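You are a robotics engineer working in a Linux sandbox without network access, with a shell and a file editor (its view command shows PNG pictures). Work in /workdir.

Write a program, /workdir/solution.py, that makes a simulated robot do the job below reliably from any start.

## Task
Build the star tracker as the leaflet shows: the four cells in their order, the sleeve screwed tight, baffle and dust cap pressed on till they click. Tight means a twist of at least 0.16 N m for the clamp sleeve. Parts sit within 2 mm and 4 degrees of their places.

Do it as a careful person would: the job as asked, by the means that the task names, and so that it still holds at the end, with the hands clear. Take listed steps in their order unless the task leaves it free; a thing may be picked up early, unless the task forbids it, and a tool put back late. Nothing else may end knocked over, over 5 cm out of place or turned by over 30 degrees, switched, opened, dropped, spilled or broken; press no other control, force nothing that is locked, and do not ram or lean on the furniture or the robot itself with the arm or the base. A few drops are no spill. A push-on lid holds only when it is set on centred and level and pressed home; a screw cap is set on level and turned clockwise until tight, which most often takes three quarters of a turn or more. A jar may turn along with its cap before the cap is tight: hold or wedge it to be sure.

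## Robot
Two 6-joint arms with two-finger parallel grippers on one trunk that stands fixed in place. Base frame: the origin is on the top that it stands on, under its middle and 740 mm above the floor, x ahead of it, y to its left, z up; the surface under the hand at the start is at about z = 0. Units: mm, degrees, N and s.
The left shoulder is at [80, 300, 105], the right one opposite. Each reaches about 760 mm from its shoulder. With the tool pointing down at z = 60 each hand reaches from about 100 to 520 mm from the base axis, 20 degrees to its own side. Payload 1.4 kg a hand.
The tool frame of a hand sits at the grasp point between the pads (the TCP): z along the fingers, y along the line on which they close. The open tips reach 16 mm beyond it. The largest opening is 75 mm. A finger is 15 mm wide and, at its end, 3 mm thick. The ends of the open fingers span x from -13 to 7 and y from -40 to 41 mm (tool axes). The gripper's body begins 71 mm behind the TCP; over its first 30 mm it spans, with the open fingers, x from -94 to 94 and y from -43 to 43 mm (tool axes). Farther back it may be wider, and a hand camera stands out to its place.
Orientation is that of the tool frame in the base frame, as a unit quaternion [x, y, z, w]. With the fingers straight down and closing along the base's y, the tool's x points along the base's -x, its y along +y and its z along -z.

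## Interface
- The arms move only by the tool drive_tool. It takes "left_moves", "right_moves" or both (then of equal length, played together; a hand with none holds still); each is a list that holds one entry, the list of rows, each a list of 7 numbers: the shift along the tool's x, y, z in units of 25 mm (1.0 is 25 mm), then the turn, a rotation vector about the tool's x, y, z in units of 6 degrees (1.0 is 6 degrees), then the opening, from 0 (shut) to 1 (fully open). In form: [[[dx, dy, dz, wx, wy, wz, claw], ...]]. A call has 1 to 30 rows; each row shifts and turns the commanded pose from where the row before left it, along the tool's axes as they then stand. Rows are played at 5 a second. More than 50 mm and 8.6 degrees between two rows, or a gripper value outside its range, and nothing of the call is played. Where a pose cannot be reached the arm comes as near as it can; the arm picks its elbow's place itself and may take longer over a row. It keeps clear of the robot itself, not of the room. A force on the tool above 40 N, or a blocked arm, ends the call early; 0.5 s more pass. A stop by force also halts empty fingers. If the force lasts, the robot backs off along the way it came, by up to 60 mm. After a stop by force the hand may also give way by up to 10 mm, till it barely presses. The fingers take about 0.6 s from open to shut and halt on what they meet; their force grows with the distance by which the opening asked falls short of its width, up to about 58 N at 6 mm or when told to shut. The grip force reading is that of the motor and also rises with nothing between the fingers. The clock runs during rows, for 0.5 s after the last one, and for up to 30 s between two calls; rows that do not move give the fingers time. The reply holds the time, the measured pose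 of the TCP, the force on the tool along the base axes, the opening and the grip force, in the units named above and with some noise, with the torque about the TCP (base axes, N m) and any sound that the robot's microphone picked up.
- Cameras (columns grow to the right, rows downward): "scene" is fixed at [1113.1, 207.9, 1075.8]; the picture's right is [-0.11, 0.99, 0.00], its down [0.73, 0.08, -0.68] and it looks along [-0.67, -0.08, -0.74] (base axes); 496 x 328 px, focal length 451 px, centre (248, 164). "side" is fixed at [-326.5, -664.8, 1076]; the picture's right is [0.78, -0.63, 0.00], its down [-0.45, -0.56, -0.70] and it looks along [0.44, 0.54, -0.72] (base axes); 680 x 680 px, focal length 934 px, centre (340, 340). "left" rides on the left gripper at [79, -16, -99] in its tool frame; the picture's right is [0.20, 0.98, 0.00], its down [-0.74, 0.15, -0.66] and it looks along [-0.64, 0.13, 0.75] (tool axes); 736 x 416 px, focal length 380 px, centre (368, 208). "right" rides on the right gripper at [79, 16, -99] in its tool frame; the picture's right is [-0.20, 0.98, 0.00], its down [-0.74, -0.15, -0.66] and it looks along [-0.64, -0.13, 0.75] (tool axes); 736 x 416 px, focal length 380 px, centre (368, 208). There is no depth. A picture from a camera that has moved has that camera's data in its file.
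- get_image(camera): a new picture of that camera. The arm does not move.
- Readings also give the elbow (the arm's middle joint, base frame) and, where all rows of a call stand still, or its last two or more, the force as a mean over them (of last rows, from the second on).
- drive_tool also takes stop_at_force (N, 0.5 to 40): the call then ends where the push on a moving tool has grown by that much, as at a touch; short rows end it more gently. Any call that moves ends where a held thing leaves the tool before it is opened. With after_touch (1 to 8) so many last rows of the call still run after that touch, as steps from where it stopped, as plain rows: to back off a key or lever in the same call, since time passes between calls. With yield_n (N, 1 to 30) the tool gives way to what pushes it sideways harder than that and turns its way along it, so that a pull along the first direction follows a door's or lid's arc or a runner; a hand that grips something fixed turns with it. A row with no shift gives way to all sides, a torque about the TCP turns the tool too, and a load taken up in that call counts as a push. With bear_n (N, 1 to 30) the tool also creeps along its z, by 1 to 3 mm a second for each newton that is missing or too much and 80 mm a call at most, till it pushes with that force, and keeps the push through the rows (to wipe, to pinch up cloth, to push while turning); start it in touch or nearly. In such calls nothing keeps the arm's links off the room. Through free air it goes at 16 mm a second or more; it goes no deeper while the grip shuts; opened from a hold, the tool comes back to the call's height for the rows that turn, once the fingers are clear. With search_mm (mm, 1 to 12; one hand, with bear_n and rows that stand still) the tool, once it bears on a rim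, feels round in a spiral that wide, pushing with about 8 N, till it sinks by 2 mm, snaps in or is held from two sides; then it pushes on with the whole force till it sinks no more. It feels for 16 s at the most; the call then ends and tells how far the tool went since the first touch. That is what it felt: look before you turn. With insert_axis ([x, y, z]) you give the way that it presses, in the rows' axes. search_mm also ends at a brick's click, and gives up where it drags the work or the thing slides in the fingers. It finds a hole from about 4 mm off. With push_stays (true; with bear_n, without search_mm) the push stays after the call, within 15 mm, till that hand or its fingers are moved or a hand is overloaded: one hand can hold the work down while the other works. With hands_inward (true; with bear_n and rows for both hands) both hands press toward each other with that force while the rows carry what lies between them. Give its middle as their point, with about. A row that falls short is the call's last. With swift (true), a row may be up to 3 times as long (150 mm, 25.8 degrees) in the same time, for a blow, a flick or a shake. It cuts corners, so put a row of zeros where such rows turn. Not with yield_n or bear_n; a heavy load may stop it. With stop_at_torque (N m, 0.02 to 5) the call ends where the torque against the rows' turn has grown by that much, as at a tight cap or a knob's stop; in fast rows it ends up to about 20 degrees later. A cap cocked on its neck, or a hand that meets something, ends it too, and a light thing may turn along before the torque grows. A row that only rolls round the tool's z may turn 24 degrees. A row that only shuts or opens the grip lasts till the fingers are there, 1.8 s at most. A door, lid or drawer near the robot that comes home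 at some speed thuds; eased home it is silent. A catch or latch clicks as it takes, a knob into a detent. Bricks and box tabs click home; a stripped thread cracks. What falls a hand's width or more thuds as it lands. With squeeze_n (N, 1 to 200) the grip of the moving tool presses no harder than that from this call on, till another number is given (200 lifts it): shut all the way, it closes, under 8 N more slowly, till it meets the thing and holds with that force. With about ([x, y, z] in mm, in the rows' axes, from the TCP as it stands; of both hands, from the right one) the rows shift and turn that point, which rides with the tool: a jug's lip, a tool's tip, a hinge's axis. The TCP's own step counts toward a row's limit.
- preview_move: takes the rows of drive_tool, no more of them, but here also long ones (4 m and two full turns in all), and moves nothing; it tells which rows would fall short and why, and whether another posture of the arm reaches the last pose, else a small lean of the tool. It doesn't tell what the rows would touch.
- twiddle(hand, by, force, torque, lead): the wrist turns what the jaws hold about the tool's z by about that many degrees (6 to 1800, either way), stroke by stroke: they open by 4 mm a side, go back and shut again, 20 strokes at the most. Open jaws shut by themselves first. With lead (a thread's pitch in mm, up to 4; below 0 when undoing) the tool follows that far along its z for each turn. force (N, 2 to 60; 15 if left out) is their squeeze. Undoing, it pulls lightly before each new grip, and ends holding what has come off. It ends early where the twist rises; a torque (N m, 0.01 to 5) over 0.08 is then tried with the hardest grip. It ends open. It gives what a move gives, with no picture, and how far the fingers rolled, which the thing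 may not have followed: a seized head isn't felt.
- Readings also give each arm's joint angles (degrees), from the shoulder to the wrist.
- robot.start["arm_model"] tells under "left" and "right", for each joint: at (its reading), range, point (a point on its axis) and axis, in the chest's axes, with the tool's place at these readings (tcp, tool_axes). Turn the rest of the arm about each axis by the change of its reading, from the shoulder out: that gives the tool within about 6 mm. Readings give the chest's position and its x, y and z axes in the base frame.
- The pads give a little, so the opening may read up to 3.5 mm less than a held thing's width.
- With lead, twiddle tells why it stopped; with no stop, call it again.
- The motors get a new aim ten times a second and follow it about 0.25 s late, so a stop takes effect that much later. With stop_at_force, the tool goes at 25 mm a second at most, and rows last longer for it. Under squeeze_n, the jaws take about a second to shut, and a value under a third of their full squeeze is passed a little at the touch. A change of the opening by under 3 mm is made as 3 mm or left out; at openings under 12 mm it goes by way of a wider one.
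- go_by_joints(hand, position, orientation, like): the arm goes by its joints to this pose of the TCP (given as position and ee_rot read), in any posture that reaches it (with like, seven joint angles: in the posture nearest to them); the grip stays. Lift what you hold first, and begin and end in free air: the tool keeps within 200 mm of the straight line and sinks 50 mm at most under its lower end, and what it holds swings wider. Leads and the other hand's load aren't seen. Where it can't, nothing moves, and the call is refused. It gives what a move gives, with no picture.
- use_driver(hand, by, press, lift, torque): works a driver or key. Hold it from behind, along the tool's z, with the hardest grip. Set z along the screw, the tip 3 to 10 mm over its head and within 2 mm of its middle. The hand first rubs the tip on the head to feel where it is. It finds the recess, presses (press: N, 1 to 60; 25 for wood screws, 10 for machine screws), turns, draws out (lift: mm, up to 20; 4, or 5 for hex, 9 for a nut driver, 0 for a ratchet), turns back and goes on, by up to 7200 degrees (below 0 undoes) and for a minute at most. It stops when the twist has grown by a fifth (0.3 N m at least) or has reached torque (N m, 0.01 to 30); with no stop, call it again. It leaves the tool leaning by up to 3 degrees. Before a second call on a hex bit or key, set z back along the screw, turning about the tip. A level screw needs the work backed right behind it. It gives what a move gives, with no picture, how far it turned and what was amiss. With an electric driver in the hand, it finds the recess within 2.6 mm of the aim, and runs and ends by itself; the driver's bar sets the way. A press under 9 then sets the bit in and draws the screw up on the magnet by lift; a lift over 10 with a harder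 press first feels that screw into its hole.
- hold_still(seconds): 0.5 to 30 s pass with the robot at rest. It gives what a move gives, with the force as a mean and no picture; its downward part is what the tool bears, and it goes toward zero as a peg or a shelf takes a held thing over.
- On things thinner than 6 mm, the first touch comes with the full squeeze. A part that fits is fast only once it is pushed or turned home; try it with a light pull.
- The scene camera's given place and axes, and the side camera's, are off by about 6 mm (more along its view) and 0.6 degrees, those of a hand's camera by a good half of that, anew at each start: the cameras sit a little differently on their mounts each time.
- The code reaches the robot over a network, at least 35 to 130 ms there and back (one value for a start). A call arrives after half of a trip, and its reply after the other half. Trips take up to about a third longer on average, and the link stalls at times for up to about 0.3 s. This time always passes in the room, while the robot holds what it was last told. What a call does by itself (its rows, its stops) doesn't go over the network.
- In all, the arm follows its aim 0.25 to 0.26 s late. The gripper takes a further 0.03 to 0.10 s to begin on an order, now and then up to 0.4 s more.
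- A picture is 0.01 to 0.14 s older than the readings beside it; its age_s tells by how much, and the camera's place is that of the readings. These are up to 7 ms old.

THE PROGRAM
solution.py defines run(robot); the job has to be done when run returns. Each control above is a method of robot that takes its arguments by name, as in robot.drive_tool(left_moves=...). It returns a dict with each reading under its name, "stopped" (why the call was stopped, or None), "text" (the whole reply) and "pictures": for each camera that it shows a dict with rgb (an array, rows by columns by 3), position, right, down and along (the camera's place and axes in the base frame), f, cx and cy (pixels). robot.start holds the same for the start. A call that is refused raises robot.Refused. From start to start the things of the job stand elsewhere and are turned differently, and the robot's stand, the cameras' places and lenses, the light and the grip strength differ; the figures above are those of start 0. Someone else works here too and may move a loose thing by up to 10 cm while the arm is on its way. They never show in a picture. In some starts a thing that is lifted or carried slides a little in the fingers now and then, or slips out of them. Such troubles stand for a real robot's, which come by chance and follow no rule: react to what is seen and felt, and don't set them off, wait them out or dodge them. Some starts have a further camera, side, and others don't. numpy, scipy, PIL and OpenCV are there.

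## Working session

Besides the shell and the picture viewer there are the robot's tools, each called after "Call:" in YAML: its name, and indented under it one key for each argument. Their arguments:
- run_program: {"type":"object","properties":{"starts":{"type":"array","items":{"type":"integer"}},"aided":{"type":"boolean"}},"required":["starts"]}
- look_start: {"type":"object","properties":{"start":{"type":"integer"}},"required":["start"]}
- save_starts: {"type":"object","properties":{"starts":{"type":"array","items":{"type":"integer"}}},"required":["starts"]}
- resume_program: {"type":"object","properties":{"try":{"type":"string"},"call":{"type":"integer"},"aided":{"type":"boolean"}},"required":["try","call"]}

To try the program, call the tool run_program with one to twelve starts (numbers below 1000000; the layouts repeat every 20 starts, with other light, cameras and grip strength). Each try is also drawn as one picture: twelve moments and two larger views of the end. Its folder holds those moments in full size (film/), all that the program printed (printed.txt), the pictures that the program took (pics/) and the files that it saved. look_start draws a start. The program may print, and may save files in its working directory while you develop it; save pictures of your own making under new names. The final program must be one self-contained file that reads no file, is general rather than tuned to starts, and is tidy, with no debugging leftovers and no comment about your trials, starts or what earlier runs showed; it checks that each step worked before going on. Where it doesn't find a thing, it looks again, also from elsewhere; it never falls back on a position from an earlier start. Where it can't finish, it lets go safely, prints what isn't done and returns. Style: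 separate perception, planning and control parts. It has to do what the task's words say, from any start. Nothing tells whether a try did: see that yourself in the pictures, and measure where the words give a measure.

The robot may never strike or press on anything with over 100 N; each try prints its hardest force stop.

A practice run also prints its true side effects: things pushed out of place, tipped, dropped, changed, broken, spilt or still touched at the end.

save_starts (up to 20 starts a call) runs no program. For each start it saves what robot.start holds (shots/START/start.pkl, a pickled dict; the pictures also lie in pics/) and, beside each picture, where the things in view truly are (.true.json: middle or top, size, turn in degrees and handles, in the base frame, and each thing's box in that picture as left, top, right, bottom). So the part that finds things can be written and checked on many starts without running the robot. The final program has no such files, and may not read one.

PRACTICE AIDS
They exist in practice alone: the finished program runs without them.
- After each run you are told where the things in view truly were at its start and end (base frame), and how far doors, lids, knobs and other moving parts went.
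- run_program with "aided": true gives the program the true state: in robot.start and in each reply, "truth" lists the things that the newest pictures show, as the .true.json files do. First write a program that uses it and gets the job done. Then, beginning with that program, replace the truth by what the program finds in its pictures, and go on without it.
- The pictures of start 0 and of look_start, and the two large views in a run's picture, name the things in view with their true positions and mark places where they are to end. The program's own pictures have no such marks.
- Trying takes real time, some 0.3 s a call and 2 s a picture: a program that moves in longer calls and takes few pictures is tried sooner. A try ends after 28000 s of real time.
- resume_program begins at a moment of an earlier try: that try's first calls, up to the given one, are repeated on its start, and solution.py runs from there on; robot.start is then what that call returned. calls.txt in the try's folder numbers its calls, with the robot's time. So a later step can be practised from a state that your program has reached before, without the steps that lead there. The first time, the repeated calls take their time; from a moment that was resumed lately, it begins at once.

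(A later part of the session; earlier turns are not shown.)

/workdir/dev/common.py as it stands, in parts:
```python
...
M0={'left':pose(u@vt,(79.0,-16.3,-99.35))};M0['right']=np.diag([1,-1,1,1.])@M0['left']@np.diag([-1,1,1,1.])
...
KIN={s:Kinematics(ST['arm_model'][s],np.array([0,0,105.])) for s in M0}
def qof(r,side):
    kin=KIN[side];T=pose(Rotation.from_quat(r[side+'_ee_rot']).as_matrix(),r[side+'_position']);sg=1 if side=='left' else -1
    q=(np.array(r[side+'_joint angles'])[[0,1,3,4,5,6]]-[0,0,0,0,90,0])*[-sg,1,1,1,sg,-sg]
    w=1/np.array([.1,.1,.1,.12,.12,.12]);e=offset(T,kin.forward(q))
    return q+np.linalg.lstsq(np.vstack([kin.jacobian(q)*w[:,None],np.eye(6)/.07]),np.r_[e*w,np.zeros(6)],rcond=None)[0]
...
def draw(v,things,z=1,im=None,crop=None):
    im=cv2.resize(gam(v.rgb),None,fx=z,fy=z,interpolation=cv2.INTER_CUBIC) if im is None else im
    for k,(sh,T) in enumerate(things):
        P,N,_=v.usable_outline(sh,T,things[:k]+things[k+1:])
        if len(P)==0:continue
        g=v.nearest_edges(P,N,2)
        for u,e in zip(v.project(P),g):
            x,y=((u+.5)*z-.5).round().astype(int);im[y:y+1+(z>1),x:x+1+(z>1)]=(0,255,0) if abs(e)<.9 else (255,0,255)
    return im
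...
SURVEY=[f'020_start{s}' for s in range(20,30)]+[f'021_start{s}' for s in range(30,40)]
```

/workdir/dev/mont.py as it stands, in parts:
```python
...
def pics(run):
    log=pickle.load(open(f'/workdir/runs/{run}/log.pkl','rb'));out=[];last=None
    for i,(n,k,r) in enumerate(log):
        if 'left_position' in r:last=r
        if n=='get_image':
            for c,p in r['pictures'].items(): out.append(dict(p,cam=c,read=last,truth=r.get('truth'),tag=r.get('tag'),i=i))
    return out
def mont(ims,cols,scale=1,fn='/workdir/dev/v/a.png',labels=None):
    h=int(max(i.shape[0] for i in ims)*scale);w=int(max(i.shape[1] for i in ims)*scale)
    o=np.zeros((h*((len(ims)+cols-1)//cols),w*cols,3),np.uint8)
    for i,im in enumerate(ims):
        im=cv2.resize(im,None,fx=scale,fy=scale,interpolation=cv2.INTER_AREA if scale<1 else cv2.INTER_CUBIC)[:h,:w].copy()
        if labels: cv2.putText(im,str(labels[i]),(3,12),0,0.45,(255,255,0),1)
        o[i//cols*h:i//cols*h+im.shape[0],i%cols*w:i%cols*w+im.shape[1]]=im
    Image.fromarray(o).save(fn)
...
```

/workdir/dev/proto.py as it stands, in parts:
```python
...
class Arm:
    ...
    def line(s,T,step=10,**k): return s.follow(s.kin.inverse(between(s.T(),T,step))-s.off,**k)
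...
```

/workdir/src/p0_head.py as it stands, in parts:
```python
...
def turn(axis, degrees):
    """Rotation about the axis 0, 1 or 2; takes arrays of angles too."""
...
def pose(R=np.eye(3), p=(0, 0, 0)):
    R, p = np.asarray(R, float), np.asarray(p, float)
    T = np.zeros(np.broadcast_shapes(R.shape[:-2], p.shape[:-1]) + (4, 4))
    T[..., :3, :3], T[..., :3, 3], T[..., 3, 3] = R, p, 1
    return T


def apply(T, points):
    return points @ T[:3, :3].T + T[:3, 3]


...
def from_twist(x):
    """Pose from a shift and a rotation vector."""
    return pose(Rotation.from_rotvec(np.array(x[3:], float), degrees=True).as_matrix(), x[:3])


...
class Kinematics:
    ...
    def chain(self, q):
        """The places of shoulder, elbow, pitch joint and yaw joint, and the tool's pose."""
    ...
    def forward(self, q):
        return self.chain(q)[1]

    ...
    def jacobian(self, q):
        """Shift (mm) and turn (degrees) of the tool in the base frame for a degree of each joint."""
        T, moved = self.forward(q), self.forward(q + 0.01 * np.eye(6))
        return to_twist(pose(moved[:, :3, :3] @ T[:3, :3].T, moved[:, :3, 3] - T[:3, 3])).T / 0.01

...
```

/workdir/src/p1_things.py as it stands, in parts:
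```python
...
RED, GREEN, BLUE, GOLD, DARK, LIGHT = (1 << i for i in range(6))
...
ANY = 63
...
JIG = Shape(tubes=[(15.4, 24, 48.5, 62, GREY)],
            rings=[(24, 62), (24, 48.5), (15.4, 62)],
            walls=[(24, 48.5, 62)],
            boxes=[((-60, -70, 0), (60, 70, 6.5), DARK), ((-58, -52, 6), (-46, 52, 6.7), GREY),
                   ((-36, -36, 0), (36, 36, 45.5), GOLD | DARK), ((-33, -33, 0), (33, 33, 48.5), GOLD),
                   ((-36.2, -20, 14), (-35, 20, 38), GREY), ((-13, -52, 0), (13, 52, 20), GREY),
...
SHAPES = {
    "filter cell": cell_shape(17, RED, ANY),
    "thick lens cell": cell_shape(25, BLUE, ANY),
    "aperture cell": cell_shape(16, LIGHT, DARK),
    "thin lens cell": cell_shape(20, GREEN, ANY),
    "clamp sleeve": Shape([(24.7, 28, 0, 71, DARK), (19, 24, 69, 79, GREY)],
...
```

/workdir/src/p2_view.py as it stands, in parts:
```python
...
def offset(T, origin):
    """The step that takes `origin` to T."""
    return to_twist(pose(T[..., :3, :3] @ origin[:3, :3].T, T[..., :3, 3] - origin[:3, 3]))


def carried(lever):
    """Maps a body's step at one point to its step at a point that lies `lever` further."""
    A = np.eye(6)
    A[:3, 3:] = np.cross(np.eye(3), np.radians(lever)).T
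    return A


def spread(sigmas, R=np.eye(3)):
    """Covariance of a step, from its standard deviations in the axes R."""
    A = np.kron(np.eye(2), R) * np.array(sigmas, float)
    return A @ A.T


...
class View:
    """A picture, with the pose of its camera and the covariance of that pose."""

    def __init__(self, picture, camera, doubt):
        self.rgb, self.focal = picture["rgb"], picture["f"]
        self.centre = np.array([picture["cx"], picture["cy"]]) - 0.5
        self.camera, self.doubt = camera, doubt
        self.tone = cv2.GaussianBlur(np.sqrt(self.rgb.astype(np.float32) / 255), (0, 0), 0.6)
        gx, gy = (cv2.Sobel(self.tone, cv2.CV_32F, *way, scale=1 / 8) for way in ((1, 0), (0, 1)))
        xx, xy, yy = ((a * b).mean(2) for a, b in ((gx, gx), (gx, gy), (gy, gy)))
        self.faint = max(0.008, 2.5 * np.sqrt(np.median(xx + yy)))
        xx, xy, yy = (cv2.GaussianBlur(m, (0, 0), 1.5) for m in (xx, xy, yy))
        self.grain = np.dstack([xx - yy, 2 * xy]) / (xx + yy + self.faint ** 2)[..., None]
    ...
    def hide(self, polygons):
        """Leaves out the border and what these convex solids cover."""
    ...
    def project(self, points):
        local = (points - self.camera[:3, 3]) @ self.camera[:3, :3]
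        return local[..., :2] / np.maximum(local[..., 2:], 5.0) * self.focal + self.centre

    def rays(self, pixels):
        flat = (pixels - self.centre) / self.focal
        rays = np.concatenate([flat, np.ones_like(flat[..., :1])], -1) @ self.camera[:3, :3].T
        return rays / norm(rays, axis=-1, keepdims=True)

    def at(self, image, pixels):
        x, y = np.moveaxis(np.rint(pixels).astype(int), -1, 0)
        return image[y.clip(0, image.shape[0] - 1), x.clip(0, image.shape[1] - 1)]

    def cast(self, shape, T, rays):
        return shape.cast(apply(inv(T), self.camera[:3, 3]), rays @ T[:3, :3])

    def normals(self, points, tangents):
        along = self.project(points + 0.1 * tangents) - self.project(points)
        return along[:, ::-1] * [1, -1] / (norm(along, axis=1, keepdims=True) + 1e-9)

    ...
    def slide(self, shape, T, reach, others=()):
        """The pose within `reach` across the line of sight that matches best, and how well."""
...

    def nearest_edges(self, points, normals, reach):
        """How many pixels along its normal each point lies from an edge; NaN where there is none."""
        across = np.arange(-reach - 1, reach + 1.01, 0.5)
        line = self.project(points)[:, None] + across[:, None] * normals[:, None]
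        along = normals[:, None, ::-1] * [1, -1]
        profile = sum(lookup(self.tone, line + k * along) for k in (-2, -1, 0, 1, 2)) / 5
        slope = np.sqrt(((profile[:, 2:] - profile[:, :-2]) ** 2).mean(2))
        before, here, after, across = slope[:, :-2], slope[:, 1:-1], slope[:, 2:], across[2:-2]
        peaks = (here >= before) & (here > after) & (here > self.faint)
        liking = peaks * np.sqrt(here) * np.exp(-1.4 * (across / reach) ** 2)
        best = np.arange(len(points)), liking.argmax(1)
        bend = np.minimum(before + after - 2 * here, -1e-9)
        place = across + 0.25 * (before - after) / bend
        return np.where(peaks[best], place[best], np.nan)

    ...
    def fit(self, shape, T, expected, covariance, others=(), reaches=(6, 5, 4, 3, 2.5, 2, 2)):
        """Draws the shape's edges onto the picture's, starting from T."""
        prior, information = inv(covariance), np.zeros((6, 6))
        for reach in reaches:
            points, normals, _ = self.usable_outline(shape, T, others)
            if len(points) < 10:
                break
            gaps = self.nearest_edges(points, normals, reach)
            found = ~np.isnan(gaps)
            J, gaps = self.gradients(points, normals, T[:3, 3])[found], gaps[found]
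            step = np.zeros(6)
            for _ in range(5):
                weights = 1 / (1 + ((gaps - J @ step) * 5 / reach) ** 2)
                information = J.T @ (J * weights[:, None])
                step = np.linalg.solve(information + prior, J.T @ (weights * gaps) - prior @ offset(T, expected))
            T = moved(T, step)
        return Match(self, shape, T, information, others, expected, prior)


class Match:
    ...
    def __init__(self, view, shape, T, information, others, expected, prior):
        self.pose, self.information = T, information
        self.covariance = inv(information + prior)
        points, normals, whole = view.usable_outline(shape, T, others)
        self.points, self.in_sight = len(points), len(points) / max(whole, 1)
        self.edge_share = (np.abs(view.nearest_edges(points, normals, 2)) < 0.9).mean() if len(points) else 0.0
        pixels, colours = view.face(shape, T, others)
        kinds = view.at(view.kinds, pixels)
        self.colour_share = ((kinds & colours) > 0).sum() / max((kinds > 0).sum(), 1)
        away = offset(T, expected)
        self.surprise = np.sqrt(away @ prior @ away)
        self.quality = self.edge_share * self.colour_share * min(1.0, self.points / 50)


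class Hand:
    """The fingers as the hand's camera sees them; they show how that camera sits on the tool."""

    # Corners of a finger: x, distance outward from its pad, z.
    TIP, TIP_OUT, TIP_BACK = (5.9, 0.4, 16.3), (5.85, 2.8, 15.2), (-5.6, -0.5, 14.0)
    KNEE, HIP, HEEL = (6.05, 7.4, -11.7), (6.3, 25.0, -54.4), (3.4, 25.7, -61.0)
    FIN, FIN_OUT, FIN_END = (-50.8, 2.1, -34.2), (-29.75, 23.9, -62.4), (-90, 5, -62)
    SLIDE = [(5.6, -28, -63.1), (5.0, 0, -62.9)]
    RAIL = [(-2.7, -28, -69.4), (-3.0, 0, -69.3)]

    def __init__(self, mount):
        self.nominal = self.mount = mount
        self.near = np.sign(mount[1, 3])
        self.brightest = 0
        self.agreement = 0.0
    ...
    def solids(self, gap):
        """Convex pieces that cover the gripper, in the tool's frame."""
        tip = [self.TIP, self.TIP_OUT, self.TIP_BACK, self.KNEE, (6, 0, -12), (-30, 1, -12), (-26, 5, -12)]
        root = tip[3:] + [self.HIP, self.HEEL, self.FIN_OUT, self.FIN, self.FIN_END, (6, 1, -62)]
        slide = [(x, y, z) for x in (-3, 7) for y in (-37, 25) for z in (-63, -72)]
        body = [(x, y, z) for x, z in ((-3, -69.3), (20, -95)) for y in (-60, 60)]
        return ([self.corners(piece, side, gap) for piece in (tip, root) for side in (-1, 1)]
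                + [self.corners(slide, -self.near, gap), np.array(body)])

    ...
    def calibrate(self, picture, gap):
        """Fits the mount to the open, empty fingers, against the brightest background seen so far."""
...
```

View /workdir/dev/v/a.png

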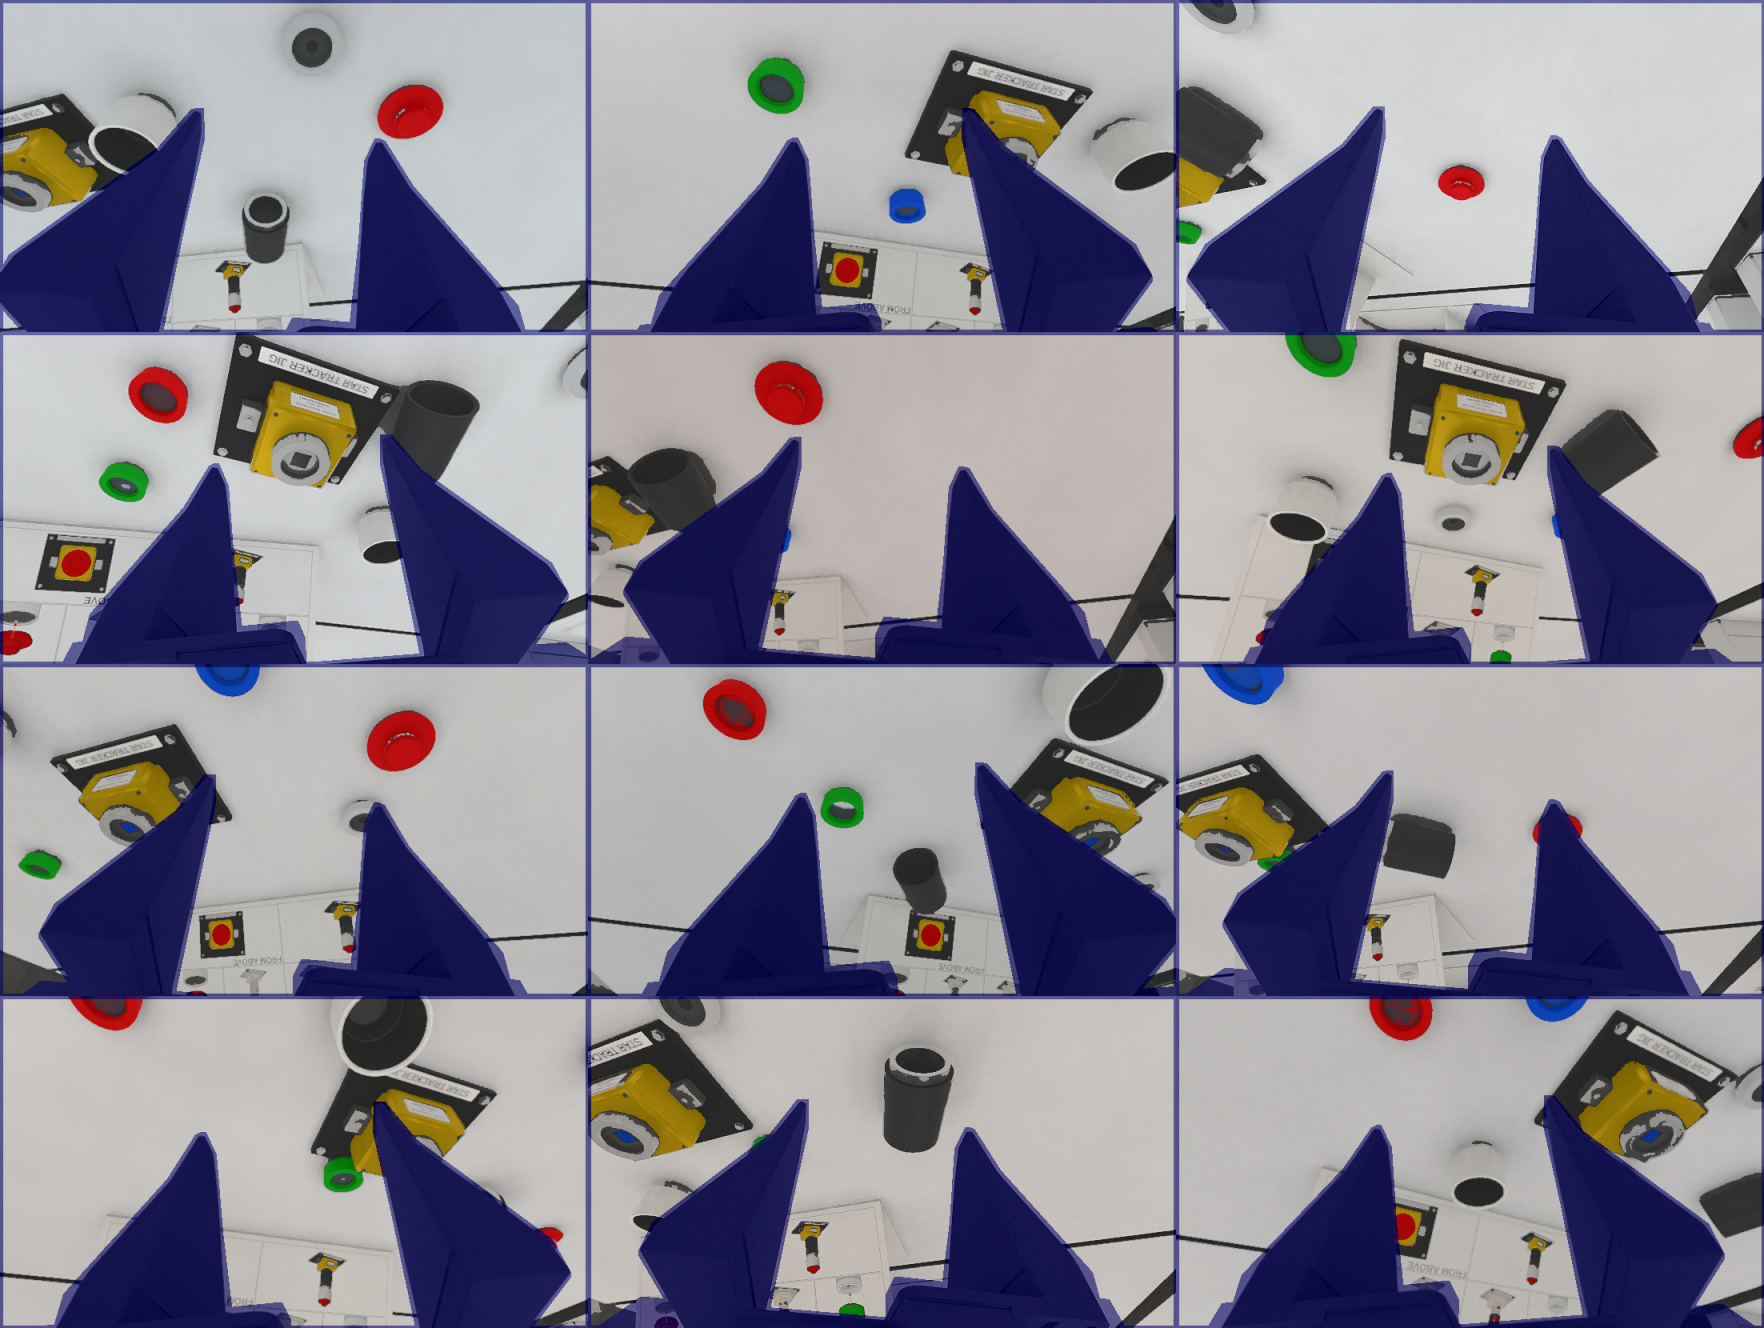

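```bash
cd /workdir && sed -i 's/root = tip\[3:\] + \[self.HIP, self.HEEL, self.FIN_OUT, self.FIN, self.FIN_END, (6, 1, -62)\]/root = tip[3:] + [self.HIP, self.HEEL, self.FIN, (-90, 2, -62), (-85, 24, -62), (6, 1, -62)]/; s/FIN, FIN_OUT, FIN_END = (-50.8, 2.1, -34.2), (-29.75, 23.9, -62.4), (-90, 5, -62)/FIN, FIN_OUT = (-50.8, 2.1, -34.2), (-29.75, 23.9, -62.4)/' src/p2_view.py && cat >> dev/common.py <<'E'
def seeds(v,kind,z,thick,gap):
    depth=cv2.distanceTransform((v.kinds&kind>0).astype(np.uint8),cv2.DIST_L2,3)[::3,::3];ys,xs=np.nonzero(depth>1.5);px=np.c_[xs,ys]*3.;r=v.rays(px)
    d=(z-v.camera[2,3])/np.minimum(r[:,2],-1e-3);P=v.camera[:3,3]+d[:,None]*r;w=depth[ys,xs]*d/v.focal
    w*=(P[:,0]>20)&(P[:,0]<520)&(np.abs(P[:,1])<580)&(d<620);out=[]
    while len(w) and w.max()>thick: i=w.argmax();out.append(P[i]);w=w*(norm(r-r[i],axis=1)*d[i]>gap)
    return out
def hands(P):
    H={}
    for side in M0:
        H[side]=h=Hand(M0[side])
        for p in [p for p in P if p['cam']==side and p['read'][side+'_finger_gap']>73][:4]: h.calibrate(p,75)
    return H
def mkview(p,H,C=None,doubt=None):
    s=p['cam'];v=View(p,C,doubt);Tt=C@inv(H[s].mount);v.hide([apply(Tt,x) for x in H[s].solids(p['read'][s+'_finger_gap'])]);return v
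HT={'filter cell':17,'thick lens cell':25,'aperture cell':16,'thin lens cell':20,'light baffle':56,'dust cap':23.5,'clamp sleeve':79}
def lying(c,hd): R=turn(2,hd)@turn(1,90);return pose(R,np.array([c[0],c[1],28.])-R[:,2]*39.5)
def truth_poses(tr):
    o={}
    for t in tr:
        if t['name']=='clamp sleeve':o[t['name']]=[lying(t['centre'],t['yaw']+a) for a in(90,-90)]
        elif t['name'] in HT:o[t['name']]=[pose(p=t['centre'][:2]+[0])]
    return o
E
cat > dev/t22.py <<'E'
from common import *
OBS={};ims=[];t0=time.time()
for run in SURVEY:
    P=pics(run);H=hands(P);obs=[]
    for i,p in enumerate(P):
        if 'gap' in p['tag']:continue
        s=p['cam'];q=qof(p['read'],s);C=KIN[s].forward(q)@H[s].mount;v=mkview(p,H,C);D=spread([10,10,10,2.5,2.5,2.5]);got=[]
        cand=dict(truth_poses(p['truth']));cand['jig']=[pose(turn(2,a),[x[0],x[1],0]) for x in seeds(v,GOLD,35,4,60) if x[0]<380 for a in(-16,-8,0,8,16)]
        for n,Ts in cand.items():
            sh=SHAPES.get(n,JIG);best=None
            sl=sorted([(*v.slide(sh,T,40),T) for T in Ts if norm(T[:3,3]-C[:3,3])<520 and (v.project(T[:3,3])>-30).all() and (v.project(T[:3,3])<[766,446]).all()],key=lambda a:-a[1])[:2]
            for T1,sc,T in sl:
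                if sc<.25:continue
                A=carried(T[:3,3]-C[:3,3]);m=v.fit(sh,T1,T,A@D@A.T+spread([30,30,.1,.1,.1,20] if n=='jig' else [1,1,.1,.1,.1,5 if 'sleeve' in n else .1]),reaches=(8,8,6,5,4,3,2.5,2,2))
                if best is None or m.quality>best[0].quality:best=(m,T,sc)
            if best and best[0].quality>.5 and best[0].in_sight>.45:
                m,T,sc=best;obs.append(dict(run=run,i=i,side=s,q=q,name=n,rel=inv(C)@m.pose,C=C,info=m.information,T=T,e=m.edge_share,c=m.colour_share,n=m.points,sight=m.in_sight,sc=sc,d=norm(T[:3,3]-C[:3,3])));got.append((sh,m.pose))
        if run[-2:] in('21','24','36') and i in(2,8,9,10):ims.append(draw(v,got))
    OBS[run]=(obs,{s:H[s].mount for s in H})
print(time.time()-t0);pickle.dump(OBS,open('obs.pkl','wb'));mont(ims[:8],2,1.2)
A=[o for r in OBS.values() for o in r[0]]
for n in [*HT,'jig']:
    B=[o for o in A if o['name']==n];print(n,len(B),*[k+str(np.percentile([o[k] for o in B],[5,50,95])) for k in('e','c','sc','n')])
E
cd dev && python3 t22.py
```

```text
50.890769243240356
filter cell 57 e[0.8  0.88 0.95] c[0.94 0.97 0.99] sc[0.86 1.2  1.32] n[105. 149. 156.]
thick lens cell 75 e[0.77 0.86 0.93] c[0.95 0.98 0.99] sc[0.66 1.13 1.28] n[ 83. 157. 165.]
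aperture cell 79 e[0.72 0.81 0.9 ] c[0.88 0.91 0.95] sc[0.58 1.12 1.19] n[ 71. 149. 157.]
thin lens cell 66 e[0.75 0.82 0.92] c[0.92 0.98 0.99] sc[0.71 1.17 1.28] n[ 90.25 153.   159.5 ]
light baffle 72 e[0.59 0.75 0.85] c[0.91 0.96 0.98] sc[0.63 1.23 1.34] n[ 77. 165. 165.]
dust cap 67 e[0.64 0.77 0.88] c[0.82 0.92 0.99] sc[0.63 1.14 1.32] n[ 80.4 143.  150. ]
clamp sleeve 9 e[0.58 0.79 0.87] c[0.85 0.98 0.99] sc[0.5  1.14 1.37] n[153. 210. 220.]
jig 98 e[0.63 0.8  0.91] c[0.89 0.95 0.97] sc[0.5  0.8  1.13] n[208.85 277.5  346.15]
```

View /workdir/dev/v/a.png

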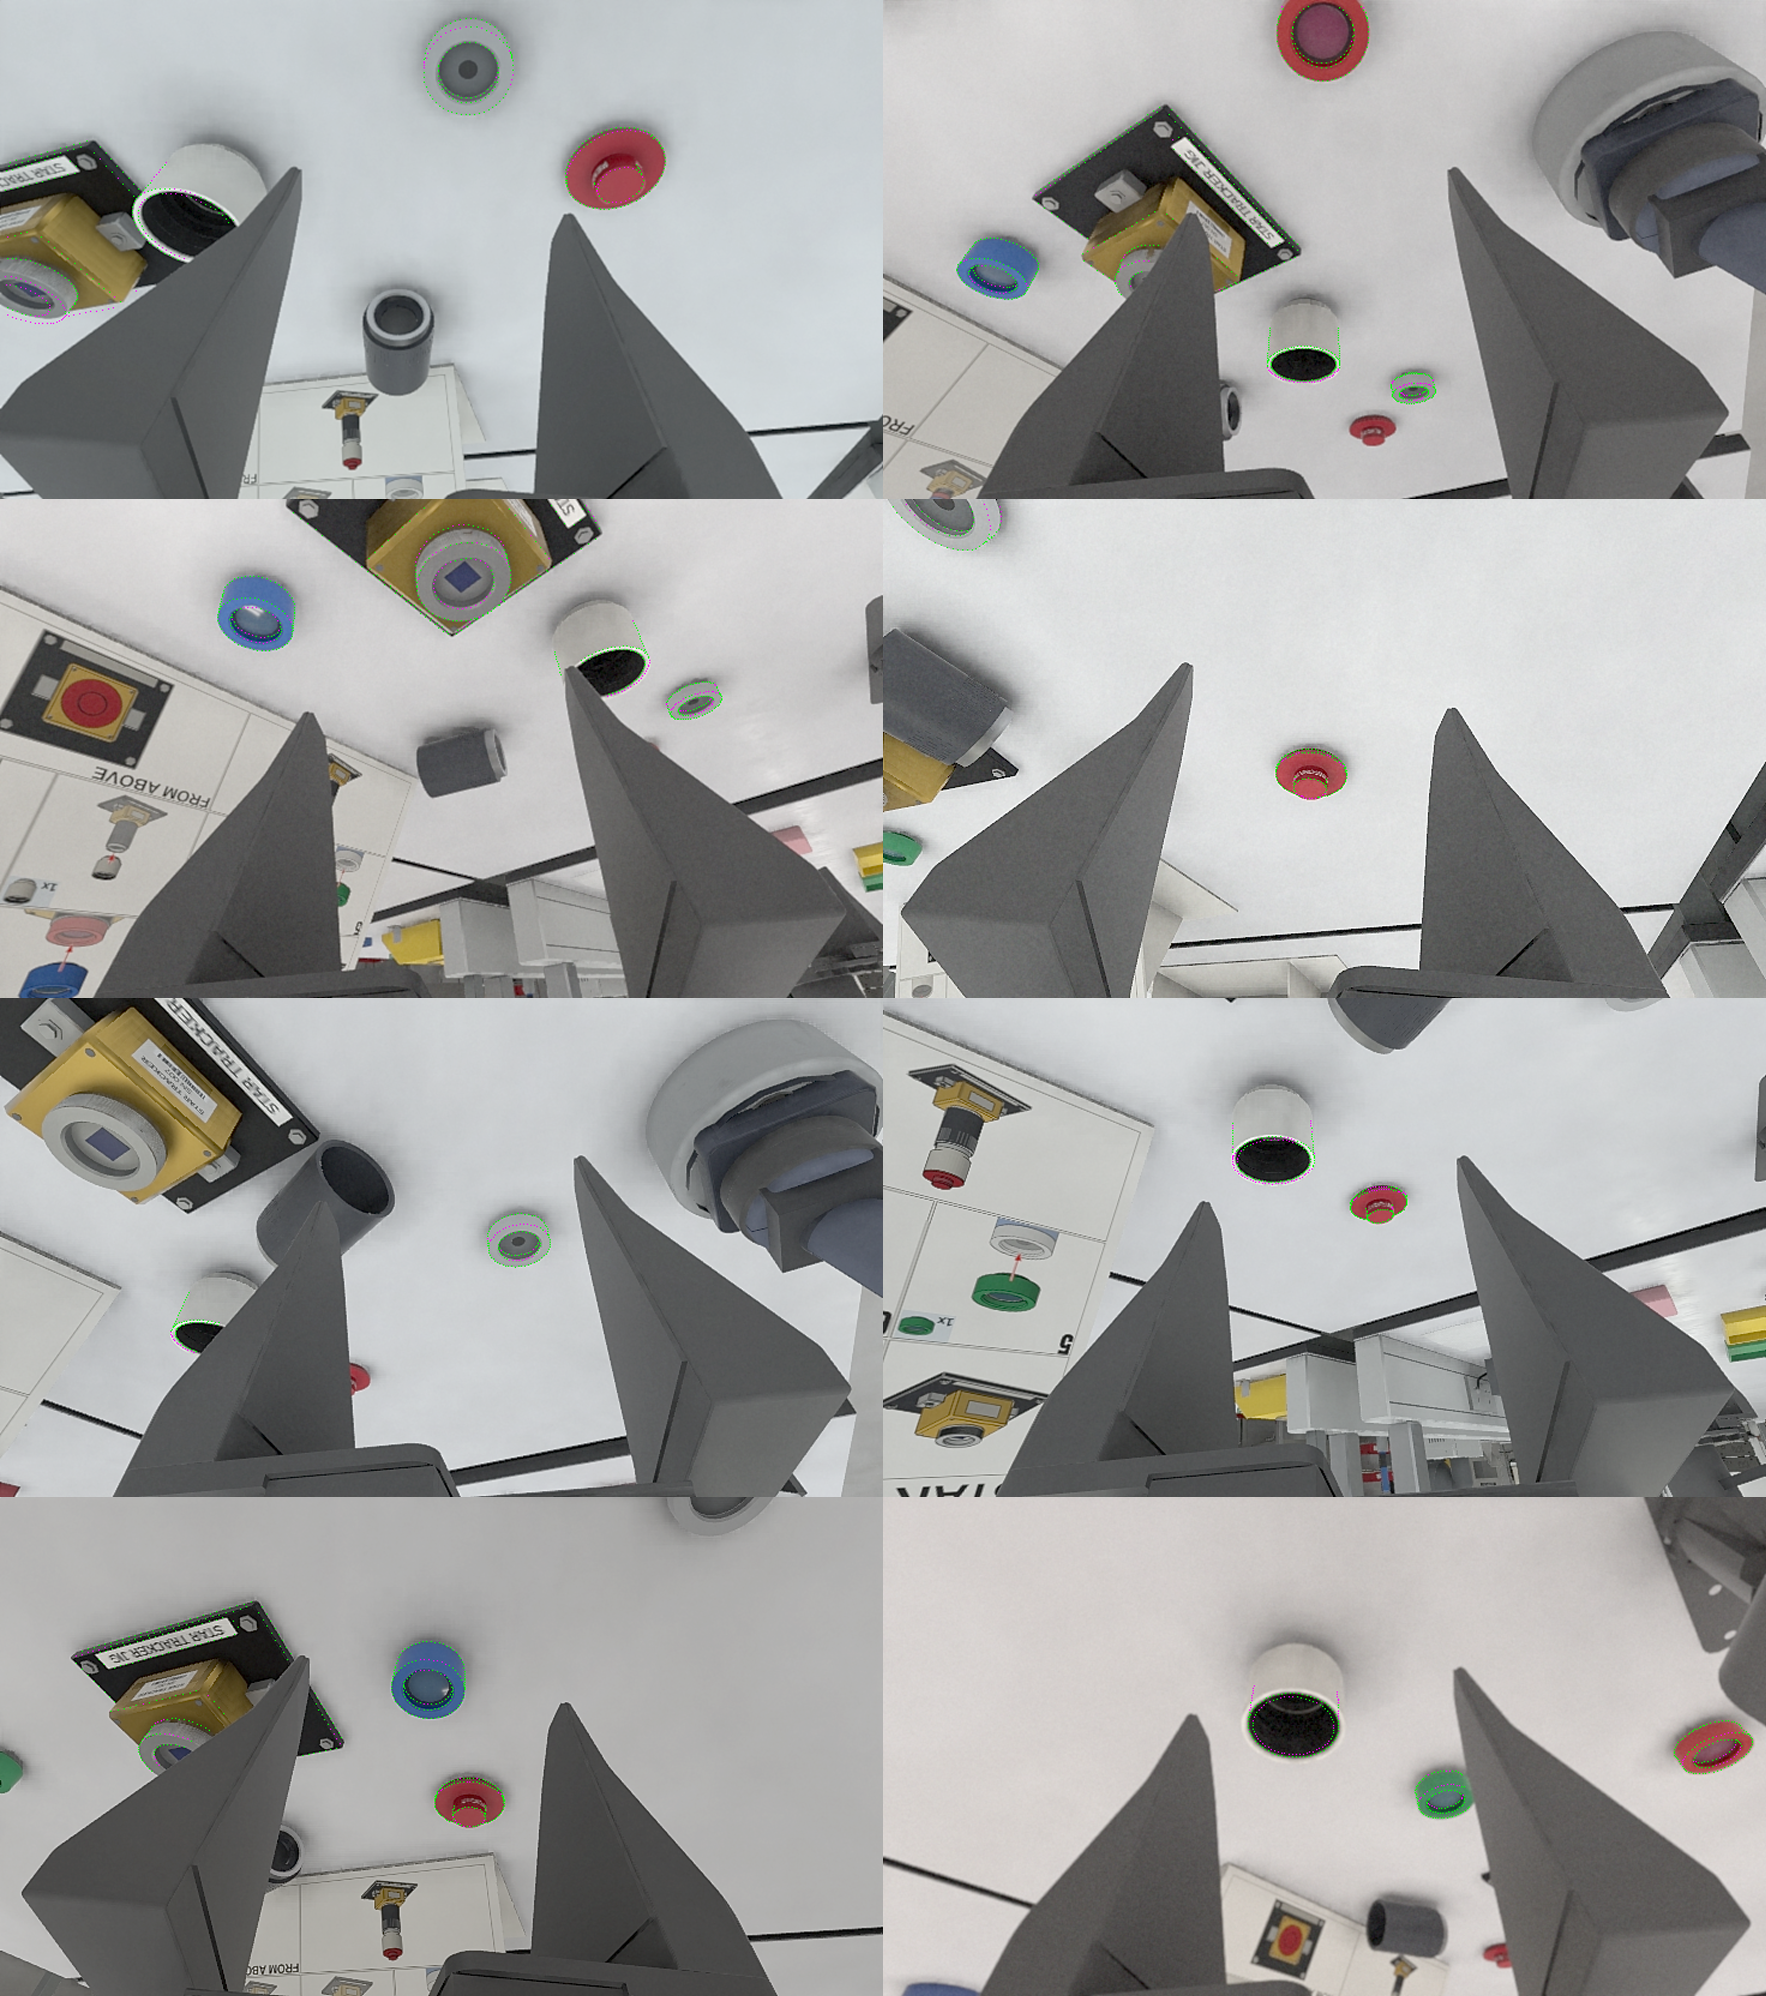

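```bash
cd /workdir && python3 - <<'E'
s=open('src/p2_view.py').read()
s=s.replace('''    def nearest_edges(self, points, normals, reach):
        """How many pixels along its normal each point lies from an edge; NaN where there is none."""
''','''    def flanks(self, points, normals, things):
        """The colours that the solids may show a little before and a little behind each edge."""
        rays = self.rays(self.project(points) + np.multiply.outer([-self.FLANK, self.FLANK], normals))
        distance, colours = np.array([self.cast(*thing, rays.reshape(-1, 3)) for thing in things]).swapaxes(0, 1)
        colours = np.take_along_axis(colours, distance.argmin(0)[None], 0).astype(np.uint8)
        return np.where(colours, colours, ANY).reshape(2, -1, 1)

    def nearest_edges(self, points, normals, reach, things=()):
        """How many pixels along its normal each point lies from an edge; NaN where there is none."""
''')
s=s.replace('''        liking = peaks''','''        if things:
            for side, colours in zip((-self.FLANK, self.FLANK), self.flanks(points, normals, things)):
                peaks &= (self.at(self.kinds, line[:, 2:-2] + side * normals[:, None]) & colours) > 0
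        liking = peaks''')
s=s.replace('''covariance of that pose."""
''','''covariance of that pose."""

    FLANK = 2.5
''')
s=s.replace("gaps = self.nearest_edges(points, normals, reach)\n            found = ~np.isnan(gaps)\n            J, gaps","gaps = self.nearest_edges(points, normals, reach, [(shape, T), *others])\n            found = ~np.isnan(gaps)\n            J, gaps")
s=s.replace("self.edge_share = (np.abs(view.nearest_edges(points, normals, 2)) < 0.9).mean() if len(points) else 0.0","gaps = view.nearest_edges(points, normals, 2, [(shape, T), *others]) if len(points) else [np.nan]\n        self.edge_share = (np.abs(gaps) < 0.9).mean()")
open('src/p2_view.py','w').write(s)
s=open('dev/common.py').read()
s=s.replace("g=v.nearest_edges(P,N,2)","g=v.nearest_edges(P,N,2,things)").replace("[lying(t['centre'],t['yaw']+a) for a in(90,-90)]","[lying(t['centre'],a) for a in range(0,360,15)]")
open('dev/common.py','w').write(s)
s=open('dev/t22.py').read()
s=s.replace("[:2]\n","[:4]\n").replace("5 if 'sleeve'","15 if 'sleeve'").replace("[1,1,.1,.1,.1,15","[3,3,.1,.1,.1,15").replace("mont(ims[:8],2,1.2)","mont(ims[:6],2,1.2)")
open('dev/t22.py','w').write(s)
E
cd dev && python3 t22.py
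```

```text
91.34432625770569
filter cell 57 e[0.77 0.85 0.93] c[0.94 0.97 0.99] sc[0.86 1.2  1.32] n[105. 149. 156.]
thick lens cell 75 e[0.76 0.85 0.92] c[0.95 0.98 0.99] sc[0.66 1.13 1.28] n[ 83. 157. 165.]
aperture cell 76 e[0.58 0.69 0.76] c[0.89 0.92 0.96] sc[0.57 1.12 1.19] n[ 75.25 149.   157.  ]
thin lens cell 66 e[0.74 0.8  0.9 ] c[0.94 0.98 0.99] sc[0.71 1.17 1.28] n[ 90.25 153.   159.5 ]
light baffle 72 e[0.55 0.64 0.86] c[0.93 0.96 0.98] sc[0.63 1.23 1.34] n[ 77. 165. 165.]
dust cap 67 e[0.64 0.73 0.83] c[0.85 0.92 0.99] sc[0.63 1.14 1.32] n[ 81. 143. 150.]
clamp sleeve 95 e[0.61 0.81 0.93] c[0.94 0.99 1.  ] sc[0.55 0.97 1.28] n[116.6 214.  239. ]
jig 99 e[0.59 0.74 0.87] c[0.91 0.95 0.97] sc[0.43 0.74 1.1 ] n[216.2 279.  347.5]
```

```bash
cd /workdir && cat > dev/t23.py <<'E'
from common import *
from scipy.optimize import least_squares
OBS=pickle.load(open('obs.pkl','rb'))
def feats(kin,q):
    # levers (m): shoulder: upper, elbow->wrist, hand ; elbow ; pitch; yaw
    pl,T=kin.chain(q);out=turn(2,q[0])[:,0];sh,el,pi,ya=[p@out for p in pl];z=T[:3,2];x=T[:3,0];com=pl[3]+z*70+x*20;c=com@out
    F=np.zeros((6,8));F[1,0]=el-sh;F[1,1]=pi-el;F[1,2]=c-pi;F[2,3]=pi-el;F[2,4]=c-pi;F[3,5]=c-pi
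    ax=kin.jacobian(q)[3:].T;F[4,6]=np.cross(com-pl[3],-UP)@ax[4];F[5,7]=np.cross(x*30,-UP)@ax[5]
    return F/100
def build(useflex):
    rows=[]
    for k,(run,(obs,M)) in enumerate(OBS.items()):
        for o in obs:
            if o['name'] in('clamp sleeve','light baffle','dust cap') or o['e']<.65 or o['sight']<.6:continue
            o['k']=k;o['M']=M[o['side']];o['F']=feats(KIN[o['side']],o['q'])*useflex
            own=spread([.4,.4,.1,.1,.1,300]) if o['name']!='jig' else np.zeros((6,6))
            A=carried(o['T'][:3,3]-o['C'][:3,3]);Rm=inv(o['info']+1e-5*np.eye(6))*2+own+A@spread([.6,.6,.6,.1,.1,.1])@A.T;o['W']=np.linalg.cholesky(inv(Rm)).T;rows.append(o)
    return rows
NP=2*12+3
def model(o,c,x):
    y=x[:12] if o['side']=='left' else x[12:24];return KIN[o['side']].forward(o['q']+y[:6]+o['F']@c)@o['M']@from_twist(y[6:])
def res1(o,c,x):
    T=pose(turn(2,x[26]),[x[24],x[25],0]) if o['name']=='jig' else o['T'];return offset(model(o,c,x)@o['rel'],T)
for useflex,ms in((0,(.5,.25)),(1,(.5,.25)),(1,(1.5,.5))):
    rows=build(useflex);X=np.zeros((20,NP));c=np.zeros(8)
    for k in range(20):
        J=[o['C']@o['rel'] for o in rows if o['k']==k and o['name']=='jig'];X[k,24:26]=np.median([T[:2,3] for T in J],0)
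    sig=np.r_[([2.5]*6+[ms[0]]*3+[ms[1]]*3)*2,1e3,1e3,30]
    for it in range(7):
        N=8+20*NP;Hh=np.diag(np.r_[np.full(8,1.),np.tile(1/sig**2,20)]);g=Hh@np.r_[c,X.ravel()];chi=[]
        for o in rows:
            k=o['k'];r=o['W']@res1(o,c,X[k]);idx=np.r_[np.arange(12)+(0 if o['side']=='left' else 12),24,25,26]
            if it<3 or 'J' not in o:
                o['J']=np.array([(o['W']@res1(o,c,X[k]+1e-3*np.eye(NP)[a])-r)/1e-3 for a in idx]).T
            J=np.c_[o['J'][:,:6]@o['F'],o['J']];ii=np.r_[np.arange(8),8+k*NP+idx];w=1/(1+r@r/(10 if it else 1e4));Hh[np.ix_(ii,ii)]+=w*J.T@J;g[ii]+=w*J.T@r;chi.append(r@r)
        d=-np.linalg.solve(Hh,g);c=c+d[:8];X+=d[8:].reshape(20,NP)
    print('flex',useflex,'chi',np.percentile(chi,[25,50,75,90,97]),'cost',np.log1p(np.array(chi)/10).sum(),'c',c,np.sqrt(np.diag(inv(Hh)))[:8])
    print(' mean',X[:,:12].mean(0),X[:,12:24].mean(0));print(' std',X[:,:12].std(0),X[:,12:24].std(0))
    for n in [*HT,'jig']:
        E=np.array([res1(o,c,X[o['k']]) for o in rows if o['name']==n and o['d']<350])
        if len(E):print('  ',n,len(E),np.median(E,0),np.median(np.abs(E),0))
    if useflex and ms[0]==.5: pickle.dump((c,X),open('cal20.pkl','wb'));print(X[:,24:].round(0).tolist())
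E
cd dev && time python3 t23.py
```

```text
flex 0 chi [ 3.43  7.41 14.71 35.52 89.85] cost 213.47128661672565 c [0. 0. 0. 0. 0. 0. 0. 0.] [1. 1. 1. 1. 1. 1. 1. 1.]
 mean [ 0.23 -0.52 -0.08  1.05 -0.2  -0.74  0.05 -0.05 -0.1   0.09  0.08  0.03] [ 0.3  -0.06 -0.65  0.59  0.45 -0.83 -0.09 -0.13 -0.21  0.13 -0.23 -0.16]
 std [0.74 0.83 0.62 1.13 1.29 1.62 0.13 0.11 0.14 0.16 0.14 0.09] [1.15 1.2  0.62 1.72 1.2  1.81 0.17 0.14 0.15 0.19 0.21 0.08]
   filter cell 23 [-0.96 -0.84 -1.47 -0.04  0.03  0.46] [1.88 2.15 1.6  0.56 0.2  1.03]
   thick lens cell 20 [ 0.96  0.01 -1.32 -0.14 -0.17  0.72] [1.36 1.04 1.62 0.71 0.3  0.8 ]
   aperture cell 13 [-0.17  1.09 -0.06  0.03  0.31  0.67] [0.93 1.6  1.26 0.39 0.36 1.17]
   thin lens cell 28 [ 1.08  0.2  -2.4   0.19  0.09  0.5 ] [1.39 1.21 2.4  0.49 0.36 1.08]
   jig 43 [-0.23  0.33  0.16  0.13  0.27 -0.02] [0.85 0.65 0.64 0.28 0.36 0.13]
flex 1 chi [ 3.38  6.64 13.22 33.99 75.6 ] cost 205.94456875724086 c [ 0.26 -0.09 -1.14 -0.14  1.12 -0.16  1.23 -0.1 ] [0.53 0.21 0.5  0.16 0.45 0.34 0.41 1.  ]
 mean [ 0.24 -0.2   0.33  0.95 -0.24 -0.74  0.07 -0.06 -0.06  0.12  0.12  0.04] [ 0.27  0.21 -0.21  0.48  0.48 -0.92 -0.1  -0.14 -0.18  0.19 -0.25 -0.17]
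 std [0.75 0.82 0.57 1.15 1.26 1.65 0.12 0.11 0.13 0.18 0.13 0.09] [1.13 1.23 0.64 1.73 1.19 1.81 0.18 0.15 0.14 0.21 0.2  0.08]
   filter cell 23 [-0.73 -0.87 -1.62 -0.04 -0.05  0.65] [1.94 2.15 1.67 0.6  0.24 0.98]
   thick lens cell 20 [ 1.01 -0.07 -1.38 -0.18 -0.16  0.8 ] [1.13 0.94 1.55 0.77 0.26 0.82]
   aperture cell 13 [-0.17  0.82 -0.32  0.07  0.3   0.74] [1.08 1.39 1.42 0.32 0.43 1.2 ]
   thin lens cell 28 [ 1.14  0.33 -2.44  0.17  0.02  0.49] [1.54 1.02 2.44 0.48 0.33 1.13]
   jig 43 [-0.09  0.18  0.03  0.13  0.25 -0.01] [0.88 0.86 0.69 0.26 0.33 0.13]
[[283.0, 121.0, -0.0], [277.0, -79.0, -1.0], [230.0, -30.0, -1.0], [279.0, -130.0, 0.0], [280.0, -181.0, -0.0], [283.0, -82.0, 1.0], [275.0, -180.0, -1.0], [284.0, -180.0, -0.0], [281.0, 21.0, 1.0], [281.0, -79.0, 0.0], [282.0, 19.0, 1.0], [282.0, 20.0, 0.0], [279.0, -81.0, -0.0], [280.0, -26.0, -1.0], [279.0, -81.0, -0.0], [228.0, -31.0, 2.0], [280.0, 20.0, 1.0], [231.0, -29.0, -0.0], [285.0, -185.0, 1.0], [280.0, -180.0, -0.0]]
flex 1 chi [ 2.84  6.08 11.73 25.2  70.  ] cost 186.40742817868 c [ 0.32 -0.04 -1.18 -0.17  0.96  0.04  1.77 -0.08] [0.54 0.21 0.51 0.16 0.46 0.34 0.53 1.  ]
 mean [ 0.17 -0.26  0.33  0.95 -0.32 -0.71  0.29 -0.26 -0.3   0.21  0.23  0.08] [ 0.25  0.25 -0.3   0.47  0.62 -0.89 -0.15 -0.73 -0.93  0.27 -0.36 -0.34]
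 std [0.75 0.74 0.54 1.12 1.29 1.59 0.67 0.57 0.65 0.26 0.29 0.22] [1.05 1.15 0.6  1.72 1.23 1.78 0.9  0.79 0.66 0.34 0.39 0.18]
   filter cell 23 [-0.3  -0.23 -1.23 -0.1  -0.11  0.6 ] [1.39 1.5  1.45 0.6  0.29 0.94]
   thick lens cell 20 [ 0.66 -0.13 -1.5  -0.14 -0.16  0.74] [1.11 0.94 1.56 0.75 0.25 0.82]
   aperture cell 13 [-0.4   0.33  0.07 -0.04  0.07  0.75] [1.03 1.26 1.04 0.32 0.39 1.13]
   thin lens cell 28 [ 0.81  0.16 -2.1   0.14  0.02  0.49] [1.23 0.99 2.1  0.54 0.43 1.09]
   jig 43 [-0.1   0.21  0.22  0.09  0.23 -0.01] [0.76 0.8  0.64 0.25 0.33 0.13]
real	0m5.729s
user	0m6.143s
sys	0m0.060s
```

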